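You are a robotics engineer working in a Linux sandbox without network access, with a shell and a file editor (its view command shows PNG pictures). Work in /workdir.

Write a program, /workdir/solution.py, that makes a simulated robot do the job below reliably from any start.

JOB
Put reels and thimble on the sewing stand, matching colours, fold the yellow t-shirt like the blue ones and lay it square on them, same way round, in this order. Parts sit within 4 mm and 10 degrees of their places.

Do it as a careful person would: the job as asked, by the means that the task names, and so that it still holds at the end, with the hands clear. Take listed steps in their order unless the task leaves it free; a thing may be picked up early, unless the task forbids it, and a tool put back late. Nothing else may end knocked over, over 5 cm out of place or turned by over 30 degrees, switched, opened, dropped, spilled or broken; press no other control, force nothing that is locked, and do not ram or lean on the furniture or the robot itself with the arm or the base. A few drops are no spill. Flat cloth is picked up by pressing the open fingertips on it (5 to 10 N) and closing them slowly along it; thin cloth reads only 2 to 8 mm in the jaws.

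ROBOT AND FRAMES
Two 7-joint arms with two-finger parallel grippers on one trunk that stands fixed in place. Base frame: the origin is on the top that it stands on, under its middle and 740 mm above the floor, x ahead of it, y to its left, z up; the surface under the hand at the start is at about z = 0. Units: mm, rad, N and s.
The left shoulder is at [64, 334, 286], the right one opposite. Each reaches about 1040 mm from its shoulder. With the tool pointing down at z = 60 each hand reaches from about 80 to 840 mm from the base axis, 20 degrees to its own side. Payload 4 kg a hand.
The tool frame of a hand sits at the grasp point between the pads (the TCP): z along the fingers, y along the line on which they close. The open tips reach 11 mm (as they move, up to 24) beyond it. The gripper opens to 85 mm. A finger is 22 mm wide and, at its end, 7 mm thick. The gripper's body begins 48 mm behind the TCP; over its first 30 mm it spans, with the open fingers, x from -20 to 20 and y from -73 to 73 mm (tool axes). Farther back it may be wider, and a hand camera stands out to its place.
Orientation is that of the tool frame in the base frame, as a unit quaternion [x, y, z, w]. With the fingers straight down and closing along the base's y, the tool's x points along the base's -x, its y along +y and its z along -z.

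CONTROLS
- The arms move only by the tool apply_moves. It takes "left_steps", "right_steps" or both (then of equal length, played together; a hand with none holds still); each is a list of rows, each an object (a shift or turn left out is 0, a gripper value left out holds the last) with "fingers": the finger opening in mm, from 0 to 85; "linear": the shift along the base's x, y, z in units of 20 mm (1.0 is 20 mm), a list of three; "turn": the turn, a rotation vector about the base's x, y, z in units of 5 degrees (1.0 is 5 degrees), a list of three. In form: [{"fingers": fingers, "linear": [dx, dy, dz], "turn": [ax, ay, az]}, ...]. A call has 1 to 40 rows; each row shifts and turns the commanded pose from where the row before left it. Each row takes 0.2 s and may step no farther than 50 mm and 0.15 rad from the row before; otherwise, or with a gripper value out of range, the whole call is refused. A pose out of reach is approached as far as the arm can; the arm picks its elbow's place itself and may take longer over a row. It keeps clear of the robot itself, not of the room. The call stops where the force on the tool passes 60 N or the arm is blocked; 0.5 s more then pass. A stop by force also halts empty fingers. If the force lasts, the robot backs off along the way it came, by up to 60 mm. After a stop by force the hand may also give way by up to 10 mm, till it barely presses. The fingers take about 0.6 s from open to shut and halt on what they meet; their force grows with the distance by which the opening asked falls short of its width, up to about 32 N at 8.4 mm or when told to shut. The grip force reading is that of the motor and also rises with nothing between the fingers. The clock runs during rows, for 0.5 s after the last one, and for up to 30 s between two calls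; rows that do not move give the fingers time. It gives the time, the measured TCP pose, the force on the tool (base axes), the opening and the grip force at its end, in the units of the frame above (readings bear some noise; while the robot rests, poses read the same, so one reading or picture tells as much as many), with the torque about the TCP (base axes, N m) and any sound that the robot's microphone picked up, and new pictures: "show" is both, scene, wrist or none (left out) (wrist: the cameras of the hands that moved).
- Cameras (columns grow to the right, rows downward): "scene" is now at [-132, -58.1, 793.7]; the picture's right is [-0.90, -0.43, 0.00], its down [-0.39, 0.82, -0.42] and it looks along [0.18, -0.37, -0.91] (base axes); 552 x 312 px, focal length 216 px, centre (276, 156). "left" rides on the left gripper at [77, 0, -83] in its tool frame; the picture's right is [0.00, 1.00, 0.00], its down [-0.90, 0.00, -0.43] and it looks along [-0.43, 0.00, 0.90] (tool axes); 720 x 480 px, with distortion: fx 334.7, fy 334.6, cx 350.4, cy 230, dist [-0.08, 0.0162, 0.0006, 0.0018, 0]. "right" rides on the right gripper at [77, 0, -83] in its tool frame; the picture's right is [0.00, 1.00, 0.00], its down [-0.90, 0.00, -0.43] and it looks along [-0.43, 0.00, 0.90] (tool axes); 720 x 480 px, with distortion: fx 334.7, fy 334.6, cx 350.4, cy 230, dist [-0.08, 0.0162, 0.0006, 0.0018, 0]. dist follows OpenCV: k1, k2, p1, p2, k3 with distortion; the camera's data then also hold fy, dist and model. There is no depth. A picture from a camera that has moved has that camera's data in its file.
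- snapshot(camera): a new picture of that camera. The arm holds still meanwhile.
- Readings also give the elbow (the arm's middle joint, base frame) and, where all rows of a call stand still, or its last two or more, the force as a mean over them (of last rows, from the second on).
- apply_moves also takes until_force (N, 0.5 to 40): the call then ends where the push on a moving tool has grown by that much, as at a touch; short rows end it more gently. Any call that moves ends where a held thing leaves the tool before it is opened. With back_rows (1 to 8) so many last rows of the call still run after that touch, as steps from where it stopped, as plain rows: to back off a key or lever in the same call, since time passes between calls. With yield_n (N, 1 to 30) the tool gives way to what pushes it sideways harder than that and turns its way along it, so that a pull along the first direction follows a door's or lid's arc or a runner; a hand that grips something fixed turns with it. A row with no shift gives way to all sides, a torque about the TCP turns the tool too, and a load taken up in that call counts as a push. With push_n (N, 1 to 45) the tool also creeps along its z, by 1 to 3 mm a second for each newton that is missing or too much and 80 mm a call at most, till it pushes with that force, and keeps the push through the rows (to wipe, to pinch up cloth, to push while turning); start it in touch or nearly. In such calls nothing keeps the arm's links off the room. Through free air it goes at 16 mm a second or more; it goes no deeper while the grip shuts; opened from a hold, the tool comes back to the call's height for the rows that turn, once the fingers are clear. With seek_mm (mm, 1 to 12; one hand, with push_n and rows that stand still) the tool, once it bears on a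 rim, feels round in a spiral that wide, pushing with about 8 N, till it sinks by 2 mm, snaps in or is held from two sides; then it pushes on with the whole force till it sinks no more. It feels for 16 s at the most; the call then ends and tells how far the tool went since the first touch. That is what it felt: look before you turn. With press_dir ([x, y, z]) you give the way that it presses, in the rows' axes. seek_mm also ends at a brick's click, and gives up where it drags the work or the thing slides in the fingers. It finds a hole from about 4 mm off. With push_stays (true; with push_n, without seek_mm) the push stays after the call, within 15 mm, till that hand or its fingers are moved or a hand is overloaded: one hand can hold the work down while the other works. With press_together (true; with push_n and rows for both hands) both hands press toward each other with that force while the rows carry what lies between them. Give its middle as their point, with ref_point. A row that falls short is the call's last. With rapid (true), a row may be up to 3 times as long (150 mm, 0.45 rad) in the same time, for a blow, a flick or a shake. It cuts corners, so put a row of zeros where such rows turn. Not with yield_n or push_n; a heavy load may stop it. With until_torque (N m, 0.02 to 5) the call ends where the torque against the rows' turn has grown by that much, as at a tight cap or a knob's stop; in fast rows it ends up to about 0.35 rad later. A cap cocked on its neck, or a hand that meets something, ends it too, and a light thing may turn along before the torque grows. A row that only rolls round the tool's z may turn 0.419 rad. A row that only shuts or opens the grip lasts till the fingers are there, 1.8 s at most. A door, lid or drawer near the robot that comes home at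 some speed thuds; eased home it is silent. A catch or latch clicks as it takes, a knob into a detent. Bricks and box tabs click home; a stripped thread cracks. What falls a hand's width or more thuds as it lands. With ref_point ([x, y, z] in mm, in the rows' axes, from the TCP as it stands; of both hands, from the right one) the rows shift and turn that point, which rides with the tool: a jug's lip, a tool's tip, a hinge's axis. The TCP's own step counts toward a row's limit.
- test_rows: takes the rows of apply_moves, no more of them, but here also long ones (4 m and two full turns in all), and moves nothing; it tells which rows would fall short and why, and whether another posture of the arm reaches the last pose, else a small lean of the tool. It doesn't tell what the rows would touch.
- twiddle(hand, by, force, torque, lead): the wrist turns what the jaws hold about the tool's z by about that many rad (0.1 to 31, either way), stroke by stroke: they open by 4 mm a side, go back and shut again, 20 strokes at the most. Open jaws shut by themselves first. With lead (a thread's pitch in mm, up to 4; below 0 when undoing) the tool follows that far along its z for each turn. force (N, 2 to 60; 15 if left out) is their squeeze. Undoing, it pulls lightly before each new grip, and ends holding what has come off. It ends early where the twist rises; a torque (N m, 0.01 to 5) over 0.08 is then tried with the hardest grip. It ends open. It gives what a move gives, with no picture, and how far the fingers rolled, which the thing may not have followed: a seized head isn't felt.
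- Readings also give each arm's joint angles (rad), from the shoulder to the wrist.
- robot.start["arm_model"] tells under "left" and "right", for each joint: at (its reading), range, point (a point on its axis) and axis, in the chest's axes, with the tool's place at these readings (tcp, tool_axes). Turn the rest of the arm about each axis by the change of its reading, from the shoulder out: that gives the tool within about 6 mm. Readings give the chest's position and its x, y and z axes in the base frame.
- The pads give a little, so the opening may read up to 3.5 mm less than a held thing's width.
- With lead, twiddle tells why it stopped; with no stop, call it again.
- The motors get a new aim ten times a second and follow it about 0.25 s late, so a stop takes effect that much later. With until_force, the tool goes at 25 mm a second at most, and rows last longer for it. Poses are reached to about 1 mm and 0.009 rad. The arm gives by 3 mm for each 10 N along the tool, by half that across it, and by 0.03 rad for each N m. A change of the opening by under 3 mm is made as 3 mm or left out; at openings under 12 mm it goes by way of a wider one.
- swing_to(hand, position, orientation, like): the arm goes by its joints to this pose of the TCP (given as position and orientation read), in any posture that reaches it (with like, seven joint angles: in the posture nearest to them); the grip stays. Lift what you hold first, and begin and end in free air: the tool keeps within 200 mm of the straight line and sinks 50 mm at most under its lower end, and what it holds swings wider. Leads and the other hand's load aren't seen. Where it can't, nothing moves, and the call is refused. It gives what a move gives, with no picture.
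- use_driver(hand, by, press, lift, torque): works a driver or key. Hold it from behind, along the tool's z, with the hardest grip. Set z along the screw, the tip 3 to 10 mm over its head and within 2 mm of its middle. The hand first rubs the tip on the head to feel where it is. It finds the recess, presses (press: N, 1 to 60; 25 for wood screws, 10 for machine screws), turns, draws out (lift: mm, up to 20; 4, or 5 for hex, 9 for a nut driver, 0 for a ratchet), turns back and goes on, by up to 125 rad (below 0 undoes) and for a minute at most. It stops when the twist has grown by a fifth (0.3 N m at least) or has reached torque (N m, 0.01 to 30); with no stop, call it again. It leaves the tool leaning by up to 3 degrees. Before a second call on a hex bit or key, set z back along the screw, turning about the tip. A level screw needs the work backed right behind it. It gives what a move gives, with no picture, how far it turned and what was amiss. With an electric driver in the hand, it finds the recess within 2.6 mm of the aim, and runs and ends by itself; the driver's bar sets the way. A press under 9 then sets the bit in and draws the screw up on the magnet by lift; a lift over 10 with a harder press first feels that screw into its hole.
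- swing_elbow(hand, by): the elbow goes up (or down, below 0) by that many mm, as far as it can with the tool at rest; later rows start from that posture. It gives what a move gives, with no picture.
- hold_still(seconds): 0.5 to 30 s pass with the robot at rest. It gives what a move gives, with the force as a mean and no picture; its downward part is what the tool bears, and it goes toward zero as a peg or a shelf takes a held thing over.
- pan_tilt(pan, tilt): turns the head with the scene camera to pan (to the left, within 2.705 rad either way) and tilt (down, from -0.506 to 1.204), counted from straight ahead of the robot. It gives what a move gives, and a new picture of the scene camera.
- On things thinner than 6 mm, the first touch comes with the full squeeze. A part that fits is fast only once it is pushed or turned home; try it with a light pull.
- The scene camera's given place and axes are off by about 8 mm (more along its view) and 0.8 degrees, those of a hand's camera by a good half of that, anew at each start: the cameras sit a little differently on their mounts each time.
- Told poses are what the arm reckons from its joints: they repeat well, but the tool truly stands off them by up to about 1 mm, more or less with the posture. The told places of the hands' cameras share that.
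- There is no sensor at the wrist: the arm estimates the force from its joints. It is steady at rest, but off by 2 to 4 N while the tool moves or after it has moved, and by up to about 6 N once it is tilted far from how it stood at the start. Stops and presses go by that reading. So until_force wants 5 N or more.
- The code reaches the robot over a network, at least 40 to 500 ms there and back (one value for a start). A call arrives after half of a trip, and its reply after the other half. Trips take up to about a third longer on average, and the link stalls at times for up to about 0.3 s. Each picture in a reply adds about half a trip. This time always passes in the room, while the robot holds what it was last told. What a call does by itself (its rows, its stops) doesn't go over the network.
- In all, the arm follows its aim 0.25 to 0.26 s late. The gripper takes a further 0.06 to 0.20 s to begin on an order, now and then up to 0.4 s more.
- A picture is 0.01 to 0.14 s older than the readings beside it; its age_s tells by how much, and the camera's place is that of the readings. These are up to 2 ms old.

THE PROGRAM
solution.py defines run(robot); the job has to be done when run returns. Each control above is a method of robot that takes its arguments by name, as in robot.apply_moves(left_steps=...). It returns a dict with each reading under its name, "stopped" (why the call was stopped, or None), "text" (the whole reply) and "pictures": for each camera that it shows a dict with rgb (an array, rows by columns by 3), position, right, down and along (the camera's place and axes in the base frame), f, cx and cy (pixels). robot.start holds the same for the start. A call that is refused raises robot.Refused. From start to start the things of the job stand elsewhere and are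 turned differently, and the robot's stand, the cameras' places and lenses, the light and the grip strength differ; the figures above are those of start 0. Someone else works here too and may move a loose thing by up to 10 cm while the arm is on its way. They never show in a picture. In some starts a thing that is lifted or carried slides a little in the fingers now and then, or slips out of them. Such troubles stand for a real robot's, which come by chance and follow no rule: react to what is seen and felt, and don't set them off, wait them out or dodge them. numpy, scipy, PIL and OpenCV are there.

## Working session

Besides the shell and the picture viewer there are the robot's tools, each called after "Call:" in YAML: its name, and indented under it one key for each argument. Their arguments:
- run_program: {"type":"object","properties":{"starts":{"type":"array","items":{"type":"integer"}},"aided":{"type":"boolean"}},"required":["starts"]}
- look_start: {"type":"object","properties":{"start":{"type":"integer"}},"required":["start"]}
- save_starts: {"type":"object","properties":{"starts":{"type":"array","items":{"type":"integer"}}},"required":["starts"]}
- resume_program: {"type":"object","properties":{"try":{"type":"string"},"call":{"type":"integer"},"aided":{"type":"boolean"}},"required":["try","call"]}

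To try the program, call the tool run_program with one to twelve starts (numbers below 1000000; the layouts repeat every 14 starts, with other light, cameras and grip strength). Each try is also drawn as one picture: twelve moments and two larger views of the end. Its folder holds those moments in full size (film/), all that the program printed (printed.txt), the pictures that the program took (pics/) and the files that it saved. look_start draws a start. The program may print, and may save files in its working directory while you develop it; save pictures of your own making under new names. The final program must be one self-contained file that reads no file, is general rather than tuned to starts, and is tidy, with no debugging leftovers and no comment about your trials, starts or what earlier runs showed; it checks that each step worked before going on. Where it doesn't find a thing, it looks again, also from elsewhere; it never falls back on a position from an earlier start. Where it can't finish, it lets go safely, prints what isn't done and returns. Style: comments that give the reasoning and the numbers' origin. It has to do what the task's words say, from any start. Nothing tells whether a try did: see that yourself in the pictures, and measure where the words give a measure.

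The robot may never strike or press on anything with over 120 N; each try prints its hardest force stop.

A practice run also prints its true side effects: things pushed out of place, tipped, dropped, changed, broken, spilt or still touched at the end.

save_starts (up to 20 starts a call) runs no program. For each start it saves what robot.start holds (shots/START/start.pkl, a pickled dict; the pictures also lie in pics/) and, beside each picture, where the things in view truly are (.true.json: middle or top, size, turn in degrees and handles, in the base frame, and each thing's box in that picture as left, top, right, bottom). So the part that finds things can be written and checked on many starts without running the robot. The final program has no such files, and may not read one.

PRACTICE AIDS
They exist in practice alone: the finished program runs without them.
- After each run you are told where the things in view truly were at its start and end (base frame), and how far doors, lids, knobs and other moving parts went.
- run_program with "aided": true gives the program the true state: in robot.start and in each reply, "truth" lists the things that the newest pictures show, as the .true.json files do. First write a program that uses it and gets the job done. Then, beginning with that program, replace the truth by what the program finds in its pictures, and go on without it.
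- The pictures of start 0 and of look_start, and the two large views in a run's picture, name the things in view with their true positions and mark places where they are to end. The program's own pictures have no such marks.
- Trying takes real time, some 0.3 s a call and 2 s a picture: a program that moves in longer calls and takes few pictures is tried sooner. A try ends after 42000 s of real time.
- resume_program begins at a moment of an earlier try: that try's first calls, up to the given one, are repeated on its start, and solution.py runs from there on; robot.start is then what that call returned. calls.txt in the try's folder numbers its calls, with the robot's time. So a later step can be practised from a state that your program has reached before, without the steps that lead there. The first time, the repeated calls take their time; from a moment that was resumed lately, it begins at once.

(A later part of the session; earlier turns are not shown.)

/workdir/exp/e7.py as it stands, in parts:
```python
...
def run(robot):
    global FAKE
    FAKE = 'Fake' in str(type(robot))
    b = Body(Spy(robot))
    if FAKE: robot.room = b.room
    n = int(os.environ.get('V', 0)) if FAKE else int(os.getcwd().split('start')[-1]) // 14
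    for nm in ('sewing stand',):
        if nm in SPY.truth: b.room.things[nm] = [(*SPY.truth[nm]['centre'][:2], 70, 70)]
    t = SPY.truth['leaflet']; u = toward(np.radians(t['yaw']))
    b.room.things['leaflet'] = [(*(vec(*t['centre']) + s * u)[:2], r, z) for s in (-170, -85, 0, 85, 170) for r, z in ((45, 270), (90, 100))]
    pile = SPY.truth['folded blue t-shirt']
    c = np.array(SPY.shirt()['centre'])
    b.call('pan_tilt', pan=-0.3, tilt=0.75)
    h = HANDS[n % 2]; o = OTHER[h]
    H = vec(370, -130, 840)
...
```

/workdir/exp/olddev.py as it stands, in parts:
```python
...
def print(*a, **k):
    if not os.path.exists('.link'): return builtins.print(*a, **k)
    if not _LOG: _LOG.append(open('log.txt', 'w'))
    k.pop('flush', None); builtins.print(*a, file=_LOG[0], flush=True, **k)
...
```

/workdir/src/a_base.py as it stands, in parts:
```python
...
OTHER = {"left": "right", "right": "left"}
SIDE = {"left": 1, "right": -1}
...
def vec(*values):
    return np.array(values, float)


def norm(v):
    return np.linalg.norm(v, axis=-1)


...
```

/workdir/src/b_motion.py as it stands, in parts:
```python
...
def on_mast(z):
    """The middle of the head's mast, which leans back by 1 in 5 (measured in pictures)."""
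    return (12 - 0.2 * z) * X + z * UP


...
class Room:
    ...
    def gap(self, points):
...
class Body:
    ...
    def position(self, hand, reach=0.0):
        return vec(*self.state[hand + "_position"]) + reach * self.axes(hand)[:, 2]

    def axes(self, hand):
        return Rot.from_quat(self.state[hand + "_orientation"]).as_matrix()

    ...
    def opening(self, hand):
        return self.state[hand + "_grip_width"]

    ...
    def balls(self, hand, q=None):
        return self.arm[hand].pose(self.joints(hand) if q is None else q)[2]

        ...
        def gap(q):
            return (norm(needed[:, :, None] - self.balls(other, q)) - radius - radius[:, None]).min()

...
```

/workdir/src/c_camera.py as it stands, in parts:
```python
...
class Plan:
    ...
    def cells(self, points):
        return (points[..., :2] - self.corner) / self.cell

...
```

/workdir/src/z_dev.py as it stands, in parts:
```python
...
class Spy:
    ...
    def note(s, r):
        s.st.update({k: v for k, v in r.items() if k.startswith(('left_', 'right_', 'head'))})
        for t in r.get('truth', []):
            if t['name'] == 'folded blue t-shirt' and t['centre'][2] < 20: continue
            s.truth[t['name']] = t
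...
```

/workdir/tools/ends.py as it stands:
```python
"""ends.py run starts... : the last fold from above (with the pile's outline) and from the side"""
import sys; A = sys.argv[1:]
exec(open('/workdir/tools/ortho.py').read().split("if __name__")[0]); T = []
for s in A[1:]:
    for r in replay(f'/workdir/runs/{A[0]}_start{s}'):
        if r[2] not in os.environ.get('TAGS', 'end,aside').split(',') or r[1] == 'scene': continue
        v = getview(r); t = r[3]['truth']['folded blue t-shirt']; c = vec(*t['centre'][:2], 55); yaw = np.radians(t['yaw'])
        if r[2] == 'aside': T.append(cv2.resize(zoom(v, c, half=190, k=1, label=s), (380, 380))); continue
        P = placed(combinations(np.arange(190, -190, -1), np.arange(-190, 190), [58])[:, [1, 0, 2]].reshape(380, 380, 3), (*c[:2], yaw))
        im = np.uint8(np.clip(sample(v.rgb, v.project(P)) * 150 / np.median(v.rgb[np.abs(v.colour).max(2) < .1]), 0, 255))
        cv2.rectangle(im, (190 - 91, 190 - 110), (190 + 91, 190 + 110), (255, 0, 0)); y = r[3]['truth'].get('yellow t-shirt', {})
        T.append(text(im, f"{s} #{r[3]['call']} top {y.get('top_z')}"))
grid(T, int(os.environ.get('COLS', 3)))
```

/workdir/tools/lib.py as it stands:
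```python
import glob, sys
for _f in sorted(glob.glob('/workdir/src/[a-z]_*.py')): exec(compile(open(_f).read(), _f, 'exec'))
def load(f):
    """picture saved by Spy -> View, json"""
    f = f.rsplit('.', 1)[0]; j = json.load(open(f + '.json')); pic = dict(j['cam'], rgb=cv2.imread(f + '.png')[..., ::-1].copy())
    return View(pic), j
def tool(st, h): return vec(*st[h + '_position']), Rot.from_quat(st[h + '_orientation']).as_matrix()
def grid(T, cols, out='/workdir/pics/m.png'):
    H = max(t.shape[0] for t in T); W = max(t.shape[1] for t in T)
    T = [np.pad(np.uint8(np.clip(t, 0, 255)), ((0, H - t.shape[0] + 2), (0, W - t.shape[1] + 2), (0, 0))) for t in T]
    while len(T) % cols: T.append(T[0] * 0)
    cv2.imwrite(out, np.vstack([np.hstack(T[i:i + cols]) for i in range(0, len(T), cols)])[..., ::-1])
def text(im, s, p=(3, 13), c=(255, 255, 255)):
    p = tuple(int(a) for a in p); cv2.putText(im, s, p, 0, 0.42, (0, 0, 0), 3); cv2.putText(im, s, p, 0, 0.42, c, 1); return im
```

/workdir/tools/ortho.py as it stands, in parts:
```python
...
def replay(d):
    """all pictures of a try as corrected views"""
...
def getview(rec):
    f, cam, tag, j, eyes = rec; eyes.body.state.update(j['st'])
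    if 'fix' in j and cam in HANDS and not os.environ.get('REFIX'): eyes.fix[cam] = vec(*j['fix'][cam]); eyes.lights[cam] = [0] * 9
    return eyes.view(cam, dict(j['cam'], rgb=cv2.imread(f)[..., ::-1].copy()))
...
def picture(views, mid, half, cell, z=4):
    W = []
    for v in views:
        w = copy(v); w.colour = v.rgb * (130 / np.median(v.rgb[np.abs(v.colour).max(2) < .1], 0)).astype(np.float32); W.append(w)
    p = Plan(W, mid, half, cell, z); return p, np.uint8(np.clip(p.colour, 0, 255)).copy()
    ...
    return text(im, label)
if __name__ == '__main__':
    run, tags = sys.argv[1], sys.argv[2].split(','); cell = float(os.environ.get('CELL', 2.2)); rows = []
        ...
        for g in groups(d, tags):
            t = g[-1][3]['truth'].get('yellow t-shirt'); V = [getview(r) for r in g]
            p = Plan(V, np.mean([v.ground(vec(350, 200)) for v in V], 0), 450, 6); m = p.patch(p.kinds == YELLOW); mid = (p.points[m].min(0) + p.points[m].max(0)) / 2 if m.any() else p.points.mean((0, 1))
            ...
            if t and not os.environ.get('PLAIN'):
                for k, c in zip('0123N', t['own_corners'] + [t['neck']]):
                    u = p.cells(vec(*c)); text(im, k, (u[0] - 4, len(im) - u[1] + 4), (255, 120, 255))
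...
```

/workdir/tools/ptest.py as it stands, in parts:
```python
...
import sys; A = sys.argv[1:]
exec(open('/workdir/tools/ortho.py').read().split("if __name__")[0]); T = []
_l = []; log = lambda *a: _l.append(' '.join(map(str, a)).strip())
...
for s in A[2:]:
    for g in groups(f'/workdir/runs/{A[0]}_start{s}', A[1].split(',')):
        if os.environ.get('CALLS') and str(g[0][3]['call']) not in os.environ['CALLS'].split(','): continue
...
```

View /workdir/pics/m.png

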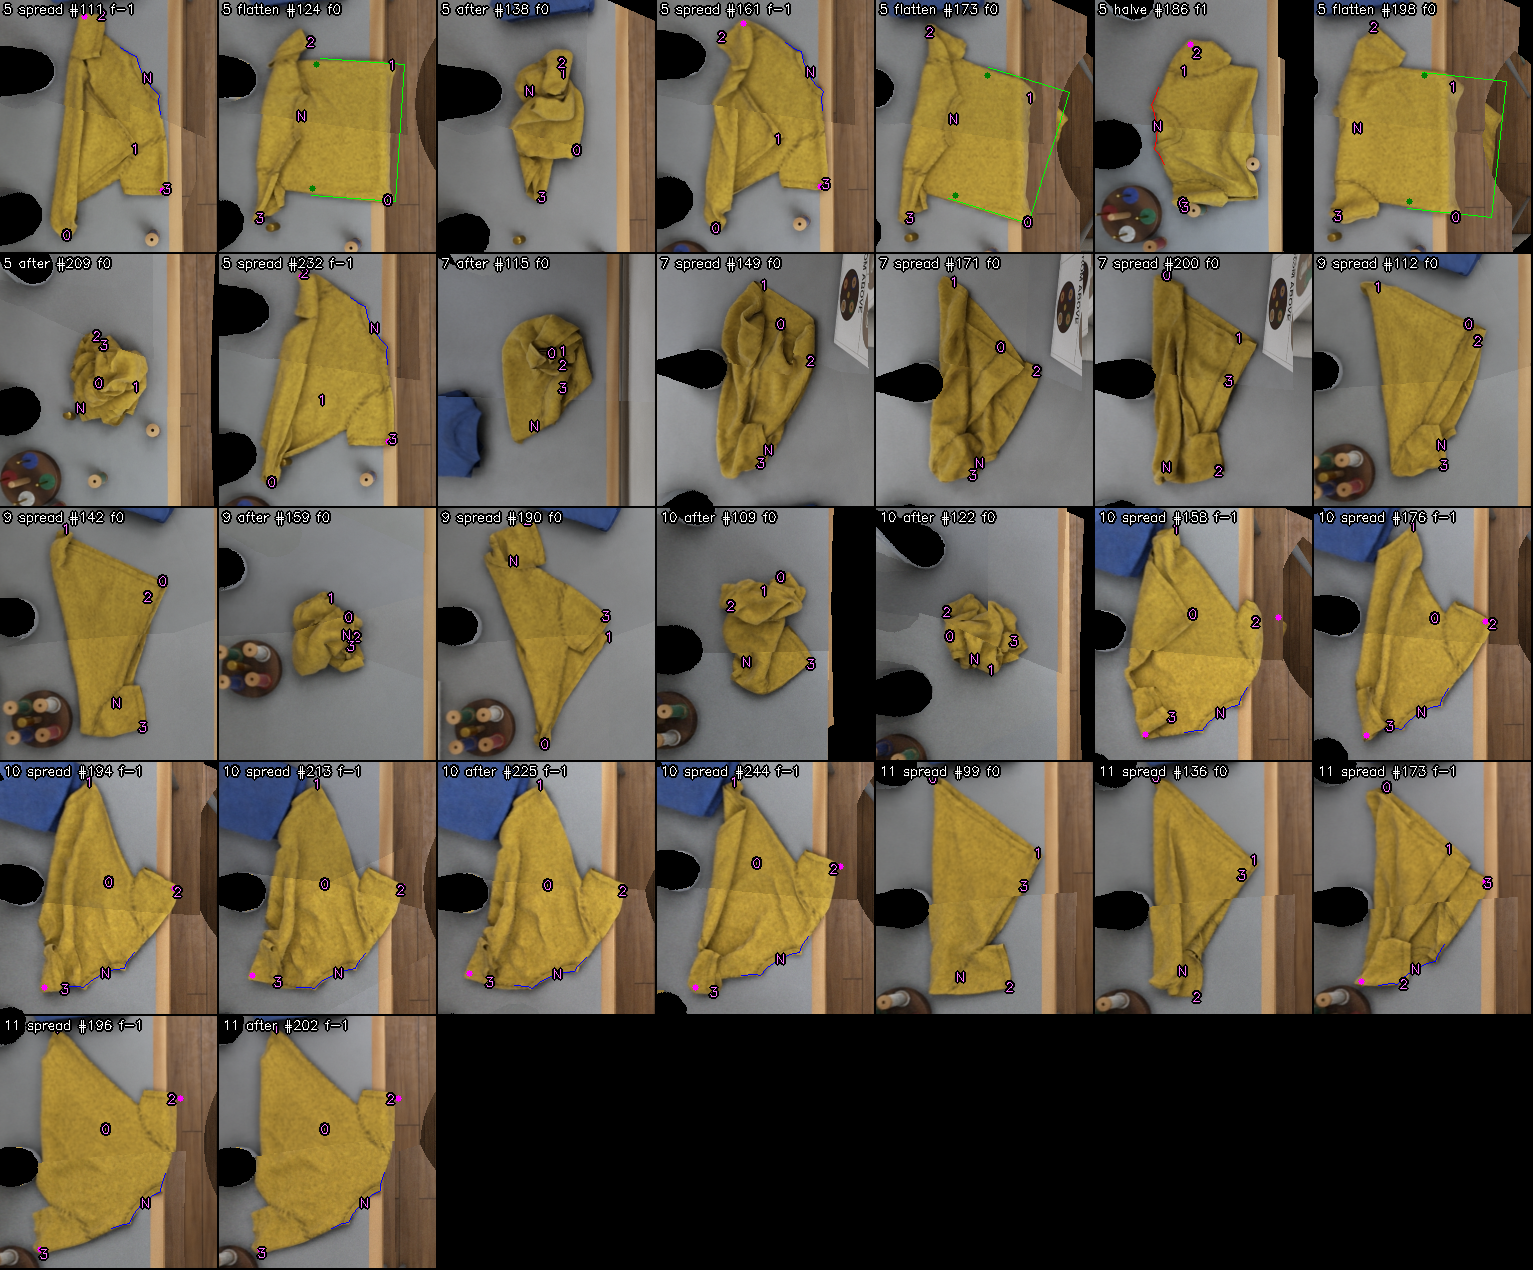

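```bash
cd /workdir && for s in 0 1 2 3 4 5 6 7 8 9 10 11; do echo -n "$s: "; grep -E 'STAGE|LENGTH' runs/019_start$s/log.txt | awk '{printf "%s ", substr($2,1,3)}'; echo; done; grep -h -B1 "held" runs/019_start5/log.txt | cut -c1-300; sed -n '/STAGE grab/,/STAGE flatten/p' runs/019_start10/log.txt | grep -v pic | cut -c1-330 | head -34
```

```text
0: gra spr 555 fla spr 556 fla 504 hal fla 441 hal fla 431 hal fla 432 hal fla 428 hal 
1: gra spr 556 gra spr 513 hal fla 396 spr 519 fla 455 hal hal gra spr 550 fla 458 gra spr 558 fla 497 
2: gra spr 485 537 fla 497 hal gra spr 556 fla 521 hal fla 411 hal fla 415 hal fla 415 
3: fla spr 524 fla spr 539 fla spr 538 fla 530 hal hal gra spr 539 fla spr 518 hal hal gra spr 558 fla fla gra 
4: fla spr 505 gra spr 359 520 fla spr 493 fla 509 hal fla spr 473 496 fla 498 hal fla spr 
5: gra spr 524 fla 475 hal gra spr 557 fla 466 hal fla 436 hal gra spr 546 fla spr 
6: gra spr 507 hal fin fla gra spr 557 fla 507 hal fin fla gra spr 510 
7: gra spr 443 462 gra spr 420 444 469 gra spr 504 gra spr 484 498 gra 
8: fla spr 514 fla spr 548 fla 500 hal fla 420 hal fla 419 hal fla 429 hal gra spr 
9: gra spr 469 484 473 gra spr 478 523 gra gra spr 478 539 gra spr 
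10: gra spr gra gra spr 458 474 510 fla spr 527 fla spr 531 fla spr 545 fla fla spr 489 fla spr 544 
11: gra spr 521 gra spr 424 429 519 gra spr 458 463 488 gra spr 546 fla fla gra spr 
#132 lay 9 t556 +3.6 r52 l:[261,289,268] w2.9 F[-0.8,0.9,-0.5] q[0.3,0.2,0.1,1.9,-0.0,1.6,1.4] r:[245,16,269] w1.6 F[-0.5,0.8,0.2] q[1.1,0.2,0.1,1.7,-0.0,1.2,-2.7]  
#133 lay 9 t558 +1.6 r21 l:[190,202,257] w2.9 F[1.2,1.3,0.8] q[0.7,0.2,-0.1,2.0,-0.0,1.5,1.0] r:[182,-63,258] w0.6 F[2.0,1.8,1.8] q[1.2,0.2,0.1,1.8,-0.0,1.4,-2.7] stopped in row 5 (right hand): the held thing left the tool 
   TROUBLE stopped in row 5 (right hand): the held thing left the tool; the commanded pose is now the measured one
--
#204 pinch 12 t790 +8.1 r81 l:[350,353,34] w1.6 F[1.3,1.8,-0.6] q[0.1,0.5,0.3,2.4,-0.7,0.3,-0.7] r:[315,65,34] w2.6 F[-0.5,-0.6,-0.6] q[0.9,0.8,-0.2,1.8,0.2,0.6,0.3]  
#205 lay 15 t794 +4.0 r39 l:[146,182,253] w0.0 F[1.8,0.6,0.5] q[1.0,0.2,0.3,2.0,-0.2,1.5,-2.2] r:[134,-92,255] w2.6 F[0.6,0.3,1.3] q[1.0,0.2,-0.4,1.9,0.1,1.4,0.1] stopped in row 14 (left hand): the held thing left the tool 
   TROUBLE stopped in row 14 (left hand): the held thing left the tool; the commanded pose is now the measured one
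   STAGE grab
#92 approach 6 t230 +4.4 r4 r:[221,85,178] w45.2 F[0.1,0.5,0.0] q[1.6,0.5,0.5,1.7,-0.3,1.0,-0.9]  
#93 grab 3 t231 +1.2 r12 r:[221,87,67] w45.2 F[1.0,-0.7,1.0] q[1.5,0.7,0.4,1.8,-0.4,0.7,-0.8]  
#94 grab 11 t233 +2.4 r66 r:[221,90,42] w45.5 F[1.7,-0.7,5.1] q[1.5,0.7,0.4,1.9,-0.5,0.6,-0.8] stopped in row 9 (right hand): TOUCH 
#95 grab 1 t235 +1.6 r48 r:[220,88,41] w2.0 F[2.5,-0.6,4.5] q[1.5,0.7,0.4,1.9,-0.5,0.7,-0.8]  
#96 trail 5 t237 +2.4 r56 l:[236,192,256] w84.8 F[0.6,1.7,0.2] q[0.5,0.2,-0.2,1.9,0.0,1.5,-0.7] r:[230,-43,176] w2.0 F[1.5,1.2,0.0] q[1.5,0.3,0.6,2.1,-0.2,0.9,-0.8]  
#97 trail 20 t243 +5.8 r115 l:[234,114,236] w84.8 F[-0.1,0.7,-0.4] q[0.6,0.2,-0.3,1.9,0.0,1.3,-0.9] r:[237,-271,186] w2.0 F[0.7,1.1,-0.2] q[1.0,0.3,0.8,2.2,-0.1,1.2,-0.1]  
#98 pinch 6 t246 +2.9 r55 l:[231,-3,57] w30.4 F[-0.2,0.7,-0.3] q[0.9,0.6,-0.2,2.1,0.2,0.5,-1.3]  
#99 pinch 12 t249 +3.4 r73 l:[231,-3,34] w3.6 F[1.0,0.5,-1.1] q[1.0,0.6,-0.2,2.1,0.2,0.4,-1.3]  
   STAGE spread
#100 trail 8 t252 +3.0 r60 l:[231,34,346] w3.6 F[0.8,0.5,-1.4] q[0.8,0.2,-0.3,1.5,0.0,1.6,-1.1] r:[237,-200,255] w2.0 F[-0.2,0.4,0.0] q[1.2,0.2,0.7,1.9,-0.1,1.5,-0.4]  
#101 trail 13 t255 +3.0 r56 l:[234,-146,503] w3.6 F[1.4,0.6,1.3] q[0.8,0.2,-0.3,1.1,-0.3,1.5,-1.0] r:[239,-408,328] w85.1 F[1.2,1.1,-0.8] q[1.0,0.3,0.8,2.0,0.4,1.7,-0.2]  ['left hand out of reach, approached as far as the arm can: row 7 (row 7: the arm would meet the other arm; short by 19.0 mm and 0.07 rad)']
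#102 raise_elbow:swing_elbow 0 t257 +1.4 r24 r:[239,-408,328] w85.1 F[1.5,1.0,-0.5] q[0.7,0.2,0.5,2.0,0.4,1.7,-0.3]  ['right hand out of reach, approached as far as the arm can: row 1']
#103 trail 12 t260 +3.8 r60 l:[237,196,213] w3.6 F[0.5,0.1,-0.3] q[0.3,0.1,-0.1,2.1,-0.2,1.2,-0.3] r:[233,-156,247] w85.1 F[1.3,-1.5,-0.1] q[1.1,0.3,0.3,1.9,0.1,1.5,-0.9]  
   TROUBLE the left hand did not get where it should
#104 put_down 9 t263 +2.7 r47 l:[230,117,71] w3.6 F[1.6,0.4,0.9] q[0.8,0.4,-0.1,2.4,0.1,0.4,-1.0] r:[231,-123,299] w85.1 F[0.8,0.7,0.2] q[1.1,0.2,0.3,1.7,-0.0,1.6,-0.8]  
#105 let_go 1 t264 +1.3 r25 l:[230,117,71] w30.4 F[1.2,0.2,0.2] q[0.8,0.4,-0.1,2.4,0.1,0.4,-1.0] r:[231,-124,300] w29.5 F[1.2,0.9,-0.1] q[1.1,0.2,0.3,1.7,-0.0,1.6,-0.8]  
#106 let_go 3 t266 +1.4 r20 l:[230,116,151] w30.4 F[1.4,-0.6,-1.2] q[0.8,0.2,-0.2,2.3,0.0,0.7,-0.9] r:[244,-108,375] w29.5 F[2.3,0.7,-1.9] q[1.1,0.2,0.3,1.5,-0.0,1.9,-0.8]  
#107 unjam 2 t267 +1.1 r10 l:[262,77,221] w30.4 F[0.9,1.4,0.8] q[0.8,0.1,-0.2,2.0,0.0,1.0,-0.9]  
#108 unjam:swing_to 0 t270 +3.4 r3 l:[508,375,380] w30.4 F[1.3,0.5,-0.7] q[-0.1,0.3,0.0,1.2,-0.0,1.6,0.0]  
#109 overlook 7 t272 +2.2 r4 l:[312,136,381] w85.1 F[1.8,0.8,0.4] q[0.5,0.2,-0.2,1.4,0.0,1.8,-0.7] r:[312,-144,380] w84.8 F[0.7,0.6,-0.6] q[0.9,0.2,0.3,1.4,-0.1,1.8,-0.5]  
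   SHIRT [[255, 165, 2], [216, 134, 49], [140, 98, 1], [324, -34, 2]] [174, -31, 2] 0.28 92.0
   COLLAR [140.1  -9.4 102.1] 0.87 0.008
   HEM [305.8  19.5  75.3] 0.0 40832
   STAGE grab
#110 make_way 5 t277 +4.8 r4 r:[488,-196,381] w84.8 F[1.3,0.3,0.0] q[0.6,0.3,0.4,1.2,-0.1,1.6,0.1]  
#111 approach 6 t279 +1.8 r2 l:[230,-4,177] w45.2 F[0.9,0.8,-0.2] q[0.9,0.3,-0.3,1.9,0.1,0.9,-1.2]  
#112 grab 3 t280 +1.2 r1 l:[231,-3,67] w45.2 F[1.5,-0.7,0.9] q[0.9,0.6,-0.2,2.1,0.2,0.5,-1.3]  
#113 grab 11 t283 +2.9 r42 l:[231,-3,28] w45.5 F[0.4,0.7,3.8] q[1.0,0.6,-0.2,2.1,0.3,0.4,-1.4] stopped in row 11 (left hand): TOUCH 
#114 grab 1 t285 +1.8 r44 l:[232,-3,30] w6.5 F[1.8,1.7,8.7] q[1.0,0.6,-0.2,2.1,0.3,0.4,-1.4]  
#115 trail 7 t288 +2.9 r54 l:[230,37,173] w5.9 F[0.4,0.0,-1.7] q[0.8,0.3,-0.3,2.0,0.1,0.8,-1.2] r:[238,-199,256] w84.8 F[0.7,0.5,-0.9] q[0.9,0.2,0.3,1.9,-0.0,1.5,-0.6]  
#116 trail 21 t292 +3.9 r63 l:[231,-176,354] w5.9 F[1.9,0.7,-0.3] q[1.1,0.5,-0.3,1.0,0.2,1.6,-1.4] r:[241,-427,333] w84.8 F[1.4,2.8,0.3] q[0.3,0.3,0.1,1.9,0.4,1.8,-0.2]  ['left hand out of reach, approached as far as the arm can: row 7 (row 7: the arm would meet the other arm; short by 13.0 mm and 0.017 rad)']
   TROUBLE the left hand did not get where it should
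#117 put_down 13 t295 +3.5 r65 l:[230,117,70] w5.9 F[1.2,0.4,1.9] q[0.8,0.4,-0.2,2.4,0.2,0.4,-1.1] r:[230,-124,301] w84.8 F[1.6,0.1,-0.1] q[0.8,0.2,-0.1,1.7,0.0,1.6,-0.9]  
```

```bash
cd /workdir && cat > tools/trails.py <<'E'
"""trails.py run starts... : the trailed shirt as the free hand sees it"""
import sys; A = sys.argv[1:]
exec(open('/workdir/tools/ortho.py').read().split("if __name__")[0]); T = []
for s in A[1:]:
    for r in replay(f'/workdir/runs/{A[0]}_start{s}'):
        if r[2] != 'trail' or r[3]['st'][r[1] + '_grip_width'] < 60: continue
        v = getview(r); t = r[3]['truth']['yellow t-shirt']; hold = vec(*r[3]['st'][OTHER[r[1]] + '_position'])
        p, im = picture([v], hold + SIDE[r[1]] * 340 * Y, vec(170, 230), 2.2); im = im[::-1].copy()
        for k, c in zip('0123N', t['own_corners'] + [t['neck']]):
            u = p.cells(vec(*c)); text(im, k, (u[0] - 4, np.clip(len(im) - u[1] + 4, 25, len(im) - 2)), (255, 120, 255))
        T.append(text(im, f"{s} #{r[3]['call']} {r[1][0]}"))
grid(T[:int(os.environ.get('N', 60))], 10)
E
python3 tools/trails.py 019 9 11 7 3; which gcc cc clang g++ tcc
```

```text
which: no gcc in (/usr/local/sbin:/usr/local/bin:/usr/sbin:/usr/bin:/sbin:/bin)
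which: no cc in (/usr/local/sbin:/usr/local/bin:/usr/sbin:/usr/bin:/sbin:/bin)
which: no clang in (/usr/local/sbin:/usr/local/bin:/usr/sbin:/usr/bin:/sbin:/bin)
which: no g++ in (/usr/local/sbin:/usr/local/bin:/usr/sbin:/usr/bin:/sbin:/bin)
which: no tcc in (/usr/local/sbin:/usr/local/bin:/usr/sbin:/usr/bin:/sbin:/bin)
```

View /workdir/pics/m.png

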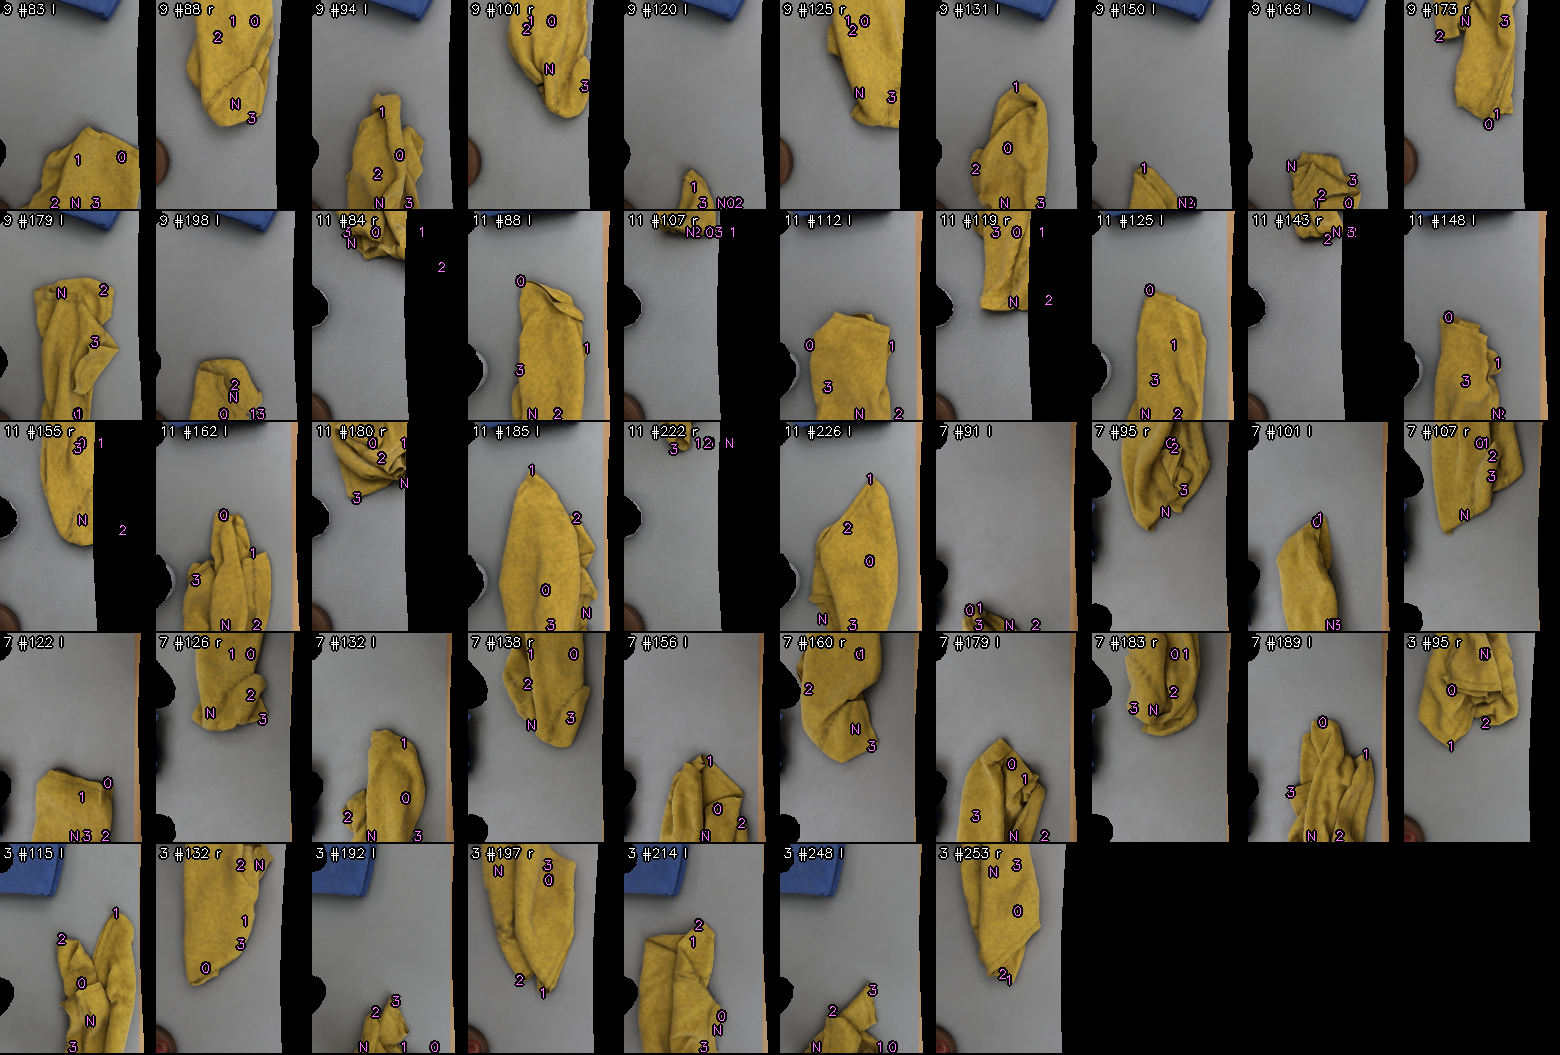

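```bash
cd /workdir && cat src/f_parts.py | sed -n 1,271p
```

```text
# ---------------------------------------------------------------- reels and thimble

LEANS = (0, -0.2, 0.2, -0.35, 0.4, 0.55, 0.7)   # close to its own foot an arm can only come in leaning
# A quarter turn that starts at this lean keeps both camera and wrist 30 mm over the top.
TIPPING_LEAN = -0.6
CARRY = POST_TOP + 22               # height of a carried part's foot; it may slide 20 mm in the fingers


def grip_reach(height, lean):
    """How far beyond the TCP a part's middle sits when the 22 mm wide fingertips stay 2.5 mm over its foot."""
    return finger_reach(25) - (height / 2 - 2.5 - 11 * np.sin(abs(lean))) / np.cos(lean)


def best_yaw(body, hand, centre, lean, reach, fingers):
    """The cost of the easiest way round to hold a round part at a place, and that grip."""
    keys = [Key(centre, leaning(yaw, lean), fingers, EXACT, reach) for yaw in YAWS]
    return cheapest((grip_cost(body, hand, key), key) for key in keys)


def held_pose(view, R, part):
    """Where a part sits in the fingers, which let it slide and swing only in their own plane."""
    def poses(trials):
        return (part.centre + trials[:, :1] * R[:, 0] + trials[:, 1:2] * R[:, 2],
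                Rot.from_rotvec(trials[:, 2:] * R[:, 1]).apply(part.axis))

    def score(trials):
        doubt = 0.012 if part.name == "thimble" else 0.002  # the gleam on brass has edges of its own
        return (edge_strength(view, part_edges(view, part.name, *poses(trials), 0.9), True)
                - doubt * np.minimum(norm(trials * (1, 1, 30)), 12))

    trials = combinations(np.arange(-8, 8.1, 0.7), np.arange(-4, 18.1, 0.7), np.arange(-0.36, 0.37, 0.06))
    best = climb(score, trials[score(trials).argmax()], (1, 1, 0.07))[0]
    return Part(part.name, *(a[0] for a in poses(best[None])))


class Sewing:
    """Puts each reel on the pin of its colour, then the thimble on the post."""

    def __init__(self, scene, views):
        self.scene, self.body, self.table = scene, scene.body, scene.table
        self.stand = find_stand(views, self.table)
        self.glimpsed = [p.centre for p in upright_parts(views, self.table)]
        self.parts, self.lost = {}, {}
        self.hand = self.origin = self.width = None

    # ---- knowing where things are

    def name_parts(self):
        """The survey shows the reels from above and to 1 cm; their threads need a closer look from aside."""
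        def off_stand(point):
            return norm(at(point - self.stand.middle)) > STAND_RADIUS + 8

        while self.glimpsed:
            spot = self.glimpsed.pop()
            if off_stand(spot) and all(norm(p.centre - spot) > 18 for p in self.parts.values()):
                found = upright_parts([self.scene.look_at(spot, 0.5, 290)], self.table, spot)
                self.parts.update((p.name, p) for p in found if p.name != "reel" and off_stand(p.centre))

    def note_room(self, wanted=None):
        things = [(*p.centre[:2], size(p.name)[0] / 2, size(p.name)[1]) for p in self.parts.values() if p.name != wanted]
        things += [(*seat[:2], REEL_RADIUS, DECK + REEL_HEIGHT) for seat in self.stand.seats.values()]
        things += [(*self.stand.middle[:2], r, z) for r, z in ((STAND_RADIUS, DECK), (THIMBLE_RADIUS, POST_TOP + 5))]
        self.body.room.things["sewing"] = things

    def goal(self, name):
        """The middle of a part in its place; the thimble hangs on the post 6 mm under the post's top."""
        if name == "thimble":
            return at(self.stand.middle, POST_TOP - 6)
        return self.stand.seats[name] + REEL_HEIGHT / 2 * UP

    def missing(self, variant):
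        """Finds the stand anew and gives the parts that are not in their places on it."""
        self.stand = self.stand or find_stand(self.scene.survey(variant), self.table)
        if self.stand:
            view = self.scene.look_at(self.stand.middle, 0.22, 260)
            self.stand = find_stand([view], self.table, self.stand.middle) or stand_again(view, self.stand)
        if not self.stand:
            raise Trouble("the stand is not to be seen")
        self.note_room()
        names = []
        for name in (*THREADS, "thimble"):
            part = part_again(view, Part(name, self.goal(name), UP))
            top, kind = (ring(6, 9), YELLOW) if name == "thimble" else (ring(9, REEL_HEIGHT / 2), WOOD | BROWN)
            if not part or norm(part.centre - self.goal(name)) > 4 or share([view], part.centre + top, kind) < 0.7:
                names.append(name)
        return names

    def search(self, name, variant):
        """Finds a part anew in whatever pose it lies: about where it was lost, else anywhere on the top."""
        def spots():
            if name in self.lost:
                yield self.lost.pop(name)
            yield from peaks(*likely_poses(self.scene.survey(variant), self.table, self.stand, name), 0.12, 150)[:3]

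        for spot in spots():
            for _ in range(2):  # far off the middle of the pictures the pose is too rough
                views = [self.scene.look_at(at(spot, 15), 0.5, 280)]
                views.append(self.scene.look_at(at(spot, 15), 0.5, 280, bearing(views[0].eye - spot[:3]) + vec(2, -2)))
                part = stray_part(views, self.table, self.stand, name, spot)
                if not part or norm(part.centre[:2] - spot[:2]) < 90:
                    break
                spot = part.centre
            if part:
                return self.way_round(part) if name == "thimble" else part
        raise Trouble(f"the {name} part is not to be seen")

    def way_round(self, thimble):
        """Points the thimble's axis to its dome: the other end shows its dark inside."""
        def light(end):
            spot = thimble.centre + THIMBLE_HEIGHT / 2 * end
            view = self.scene.look_at(spot, 0.2, 200) if end[2] > 0.7 else self.scene.look_at(spot, 0.75, 220, [bearing(end)])
            disc = spot + np.vstack([ring(2), ring(5)]) @ facing(view, spot, end)
            return np.median(sample(view.colour, view.project(disc))[:, 2])

        # From above, the dome is at least as bright as the top, and the inside half as bright at most.
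        other = np.log(0.7) if thimble.axis[2] > 0.7 else light(-thimble.axis)
        return thimble._replace(axis=thimble.axis * np.sign(light(thimble.axis) - other))

    # ---- handling

    def holding(self):
        return abs(self.body.opening(self.hand) + 2 - self.width) < 4  # the pads give by about 2 mm

    def pick(self, part, take):
        """Takes a part up after a last look from just above; gives it as it sits in the tool frame."""
        body, hand = self.body, self.hand
        view = self.scene.look_from(hand, take._replace(p=take.p + 70 * UP), take._replace(p=take.p + 45 * UP))
        seen = part_again(view, part)
        if not seen or (part.name in THREADS and thread_colour(view, seen) not in (None, part.name)):
            raise Trouble(f"the {part.name} part is not where it was")
        way = seen.centre - body.position(hand, take.reach)
        body.shift({hand: at(way)})
        body.shift({hand: way[2] * UP}, step=5, until_force=10)
        self.width, R = extent(part, take.R[:, 1]), body.axes(hand)
        if norm(body.position(hand, take.reach) - seen.centre) > 5:
            raise Trouble("the fingers met something on their way down")
        body.grip([hand], self.width - 10)
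        if not self.holding():
            raise Trouble(f"the {part.name} part is not in the fingers")
        held = Part(part.name, (seen.centre - body.position(hand)) @ R * (1, 0, 1), part.axis @ R)
        self.origin = Key(body.position(hand), R, take.fingers, EXACT)
        body.shift({hand: (CARRY + extent(part, UP) / 2 - seen.centre[2]) * UP}, step=30)
        return held

    def set_down(self, put):
        body, hand = self.body, self.hand
        over = put._replace(fingers=None)
        body.travel(hand, over._replace(p=put.p + CARRY * UP), over._replace(p=put.p + 22 * UP))
        body.shift({hand: (put.p - body.position(hand, put.reach))[2] * UP}, step=4, until_force=7)
        self.let_go(put.fingers)

    def let_go(self, opening):
        body, hand = self.body, self.hand
        body.grip([hand], *np.minimum((body.opening(hand) + 5, opening), 85))
        self.origin = None
        body.shift({hand: max(140 - body.position(hand)[2], 1) * UP}, step=25)

    def tip(self, part):
        """Turns a fallen part toward upright by a quarter; from a cramped place it is only moved into the open."""
        body, plans = self.body, []
        for hand in HANDS:
            for quarter, yaw in enumerate(bearing(part.axis) + YAWS[::4]):
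                turns = part.axis[2] < -0.7 or quarter == 0 or (quarter == 2 and part.name in THREADS)
                for lean in LEANS + (TIPPING_LEAN,) * int(turns):
                    R = leaning(yaw, lean)
                    take = Key(part.centre, R, extent(part, R[:, 1]) + 14, EXACT, grip_reach(extent(part, UP), lean))
                    plans.append((grip_cost(body, hand, take) + (lean != TIPPING_LEAN) * (1 + abs(lean)), hand, lean, quarter, take))
        _, self.hand, lean, quarter, take = cheapest(plans)
        spot = self.scene.open_spot(self.hand, part.centre)
        if lean == TIPPING_LEAN:
            height = sum(size(part.name)) - extent(part, UP)
            take = take._replace(reach=max(take.reach, grip_reach(height, lean + np.pi / 2)))
            put = best_yaw(body, self.hand, at(spot, height / 2), lean + np.pi / 2, take.reach, take.fingers)[1]
        else:
            put = best_yaw(body, self.hand, at(spot, extent(part, UP) / 2), TIPPING_LEAN, take.reach, take.fingers)[1]
            put = put._replace(R=leaning(bearing(put.R[:, 0]) + quarter * np.pi / 2, lean))
        body.make_way(self.hand, [take, put])
        self.pick(part, take)
        self.set_down(put)

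    def seat(self, part):
        """Takes an upright part to its place."""
        body, (width, height), plans = self.body, size(part.name), []
        for lean in LEANS:
            for hand in sorted(HANDS, key=lambda h: norm(body.arm[h].shoulder - self.stand.middle)):
                if not plans or cheapest(plans)[0] > 0.25 + 3 * lean ** 2:
                    cost, take = best_yaw(body, hand, part.centre, lean, grip_reach(height, lean), width + 22)
                    more, put = best_yaw(body, hand, self.goal(part.name), lean, take.reach, width + 12)
                    plans.append((cost + more + 3 * lean ** 2, hand, take, put))
        _, self.hand, take, put = cheapest(plans)
        body.make_way(self.hand, [take, put])
        held = self.pick(part, take)
        body.travel(self.hand, put._replace(p=at(put.p, CARRY + height / 2), fingers=None))
        for _ in range(4):
            held, home = self.insert(held)
            if home:
                return self.let_go(put.fingers)
            body.shift({self.hand: 15 * UP})
        raise Trouble(f"the {part.name} part does not go onto its place")

    def insert(self, held):
        """One go from just over the place.  Part and stand are measured in one picture, so its errors cancel."""
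        body, hand, name = self.body, self.hand, held.name
        view, tcp, R = self.scene.eyes.look(hand), body.position(hand), body.axes(hand)
        (width, height), top = size(name), POST_TOP if name == "thimble" else PIN_TOP
        part = held_pose(view, R, Part(name, tcp + R @ held.centre, R @ held.axis))
        held = Part(name, (part.centre - tcp) @ R, part.axis @ R)
        if not self.holding() or (name in THREADS and thread_colour(view, part) not in (None, name)):
            raise Trouble(f"the fingers do not hold the {name} part")
        view.cover(part.centre + np.vstack([ring(width / 2 + 1, z) for z in (-height / 2, height)]))
        stand = stand_again(view, self.stand)
        if not stand:
            raise Trouble("the stand is not where it was")
        self.stand, depth = stand, top + height / 2 - self.goal(name)[2]

        def way():
            return self.goal(name) - body.position(hand) - body.axes(hand) @ held.centre

        R = Rot.from_rotvec(np.cross(part.axis, UP)).as_matrix() @ R
        body.move({hand: Key(self.goal(name) + (depth + 5) * UP - R @ held.centre, R, None, EXACT)}, step=15)
        body.shift({hand: at(way())})
        body.shift({hand: (way()[2] - 1) * UP}, step=4, until_force=7)
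        log('   DOWN', way())
        if -way()[2] > depth / 2 and self.holding():
            body.play({hand: [{}] * 2}, push_n=9, seek_mm=4, press_dir=[0, 0, -1])
            log('   SEEK', way())
        return held, -way()[2] < depth / 2  # from half way on it can only slide home

    def fetch(self, name, variant):
        """One step for a part: onto the stand if it is upright, else toward upright.  Tells whether it is on."""
        self.note_room(name)
        part = self.parts.pop(name, None) or self.search(name, variant)
        if part.axis[2] > 0.7 and norm(part.centre - self.goal(name)) < 4:
            return True
        try:
            (self.seat if part.axis[2] > 0.7 else self.tip)(part)
        except Trouble:
            if self.origin and self.holding():
                self.body.unjam()
                self.set_down(self.origin)
            else:
                self.let_go(self.body.opening(self.hand) + 5)
            raise
        finally:
            self.lost[name] = self.body.position(self.hand)
        return part.axis[2] > 0.7

    def run(self):
        """Gives the parts that are not in their places at the end."""
        names, doubt, checked = [*THREADS, "thimble"], self.stand is None, False
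        tries = dict.fromkeys(names, 0)
        for step in range(24):
            try:
                self.body.unjam()
                if doubt:
                    names, doubt, checked = self.missing(step), False, True
                self.name_parts()
                name = next((name for name in names if tries[name] < 7), None)
                if not name and checked:
                    break
                doubt, checked = not name, False
                if name:
                    tries[name] += 1
                    if self.fetch(name, tries[name]):
                        names.remove(name)
            except Trouble as trouble:
                log('   TROUBLE', trouble)
                doubt = True
        return names
```

```bash
cd /workdir && cat > /tmp/g1.py <<'E'
exec(open('/workdir/tools/ortho.py').read().split("if __name__")[0]); import re
R = replay('/workdir/runs/019_start5'); b = R[0][4].body; seen = set()
for r in R:
    if r[3]['call'] in (19, 22):
        b.state.update(r[3]['st']); B = b.balls('right'); rad = b.arm['right'].radius
        print(r[3]['call'], b.position('right'), b.axes('right').T); print(np.int_(B).tolist()); print('room', b.room.gap(B) - rad); print('mast', norm(B - on_mast(B[:, 2:])) - 14 - rad)
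for s in (7, 6):
    last = None
    for r in replay(f'/workdir/runs/019_start{s}'):
        now = [(np.int_(t['centre'][:2]).tolist(), round(t['yaw'])) for t in (r[3]['truth'].get(n) for n in ('folded blue t-shirt', 'sewing stand')) if t]
        if now != last: print(s, r[3]['call'], r[2], now); last = now
E
python3 /tmp/g1.py; grep -E '^#(9[0-9]|10[0-9]|11[0-3]) ' runs/019_start7/log.txt | grep -v pic | sed 's/ F\[[^]]*\] q\[[^]]*\]//g' | cut -c1-200
```

```text
19 [  7.5 -90.5 172.9] [[ 0.9  0.2  0.4]
 [ 0.2 -1.   0. ]
 [ 0.4  0.1 -0.9]]
[[43, -316, 388], [26, -303, 491], [7, -287, 593], [-9, -274, 697], [-46, -220, 616], [-84, -166, 534], [-122, -112, 453], [-91, -106, 385], [-62, -102, 321], [-9, -117, 345], [-18, -68, 345], [-76, -105, 270], [-35, -97, 263], [-11, -136, 229], [-27, -53, 228], [40, -82, 292], [-3, -92, 195], [10, -89, 165]]
room [ -1.5 103.2 205.8 218.7 162.  103.   50.8  46.   37.2  81.   32.6  59.3  34.   92.1   8.2  70.1  49.2  49.8]
mast [270.8 261.4 247.8 226.7 170.  111.   58.8  54.   45.2  89.   40.6  67.3  42.  100.1  16.2  78.1  57.2  66.1]
22 [  36.  -115.   229.5] [[ 1.  -0.   0.3]
 [-0.1 -0.9  0.3]
 [ 0.2 -0.3 -0.9]]
[[64, -306, 387], [69, -282, 490], [75, -265, 593], [79, -241, 696], [42, -166, 635], [4, -89, 574], [-33, -13, 513], [-16, -37, 444], [-1, -60, 380], [48, -86, 402], [54, -38, 387], [-26, -72, 335], [12, -81, 321], [16, -133, 299], [26, -54, 273], [93, -86, 335], [30, -106, 252], [37, -116, 222]]
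room [ -2.1 102.1 206.  238.5 160.9  75.9 -11.5   7.   20.9  99.2  79.7  25.9  40.6 102.7  42.  122.4  80.4  99.3]
mast [268.9 260.7 259.9 246.5 168.9  83.9  -3.5  15.   28.9 107.2  87.7  33.9  48.6 110.7  50.  130.4  88.4 107.3]
7 1 explore [([242, -75], -76), ([204, 707], 178)]
7 81 look_from [([242, -75], -76), ([205, 707], 176)]
7 91 trail [([251, -83], -93), ([205, 707], 176)]
6 1 explore [([247, 104], 57), ([286, -639], -7)]
6 68 look_from [([247, 104], 57), ([289, -643], -7)]
6 81 look_from [([247, 104], 57), ([289, -644], -7)]
6 93 look_from [([247, 104], 57), ([289, -645], -7)]
6 229 trail [([243, 110], 56), ([289, -645], -7)]
#90 trail 12 t230 +3.9 r145 l:[510,197,258] w85.1 r:[510,-44,173] w10.6  
#91 trail 21 t235 +5.4 r156 l:[510,117,237] w85.1 r:[510,-274,188] w10.6  
#92 pinch 9 t238 +2.7 r70 l:[423,-125,57] w30.0  
#93 pinch 12 t242 +3.9 r99 l:[424,-124,34] w2.3  
#94 trail 9 t245 +3.2 r89 l:[510,35,347] w2.3 r:[511,-205,257] w10.6  
#95 trail 22 t250 +5.3 r89 l:[511,266,187] w2.3 r:[510,-123,237] w84.7  
#96 pinch 5 t252 +1.9 r28 r:[467,-76,57] w30.0  
#97 pinch 12 t255 +3.5 r61 r:[466,-75,34] w2.7  
#98 spread 8 t258 +3.1 r49 l:[510,164,347] w2.3 r:[511,-170,347] w2.7  
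#99 stretch 29 t262 +3.9 r58 l:[510,218,347] w2.3 r:[511,-224,347] w2.7 stopped in row 17 (left hand): TOUCH 
#100 trail 5 t265 +2.5 r37 l:[512,198,257] w2.3 r:[511,-46,347] w2.7  
#101 trail 22 t271 +5.9 r86 l:[510,118,238] w85.1 r:[510,-272,188] w2.3  
#102 pinch 5 t273 +1.9 r29 l:[498,77,57] w29.6  
#103 pinch 12 t276 +3.6 r67 l:[497,77,34] w2.3  
#104 spread 8 t279 +3.0 r45 l:[512,164,346] w2.3 r:[510,-174,346] w2.3  
#105 stretch 28 t284 +4.3 r59 l:[510,226,346] w2.3 r:[509,-236,346] w2.7 stopped in row 18 (right hand): TOUCH 
#106 trail 5 t286 +2.5 r32 l:[512,40,348] w2.3 r:[511,-205,258] w2.3  
#107 trail 22 t292 +5.9 r87 l:[510,266,187] w2.3 r:[510,-123,238] w84.7  
#108 pinch 6 t294 +2.1 r30 r:[436,-83,56] w30.4  
#109 pinch 12 t298 +3.6 r60 r:[436,-82,35] w0.0  
#110 let_go 1 t299 +1.2 r19 r:[436,-82,35] w30.0  
#111 let_go 3 t300 +1.2 r21 r:[436,-83,116] w30.0  
#112 put_down 11 t303 +2.9 r47 l:[511,116,70] w2.3 r:[511,-124,300] w30.0  
#113 let_go 1 t304 +1.2 r24 l:[511,116,71] w30.4 r:[511,-124,300] w30.0  
```

```bash
cd /workdir && TAGS=finish COLS=4 python3 tools/ends.py 019 6; grep -A1 -E "pic v07[01]" runs/019_start6/log.txt
```

```text
#207 pic v070_scene_hang
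   SHIRT [[360, 127, 90], [326, 148, 254], [297, 194, 266], [244, 141, 87]] [194, 215, 330] 0.13 421.0
--
#209 pic v071_scene_laid
   SHIRT [[356, 92, 45], [276, 31, 53], [237, 89, 69], [242, 132, 42]] [168, 171, 43] 0.32 91.0
```

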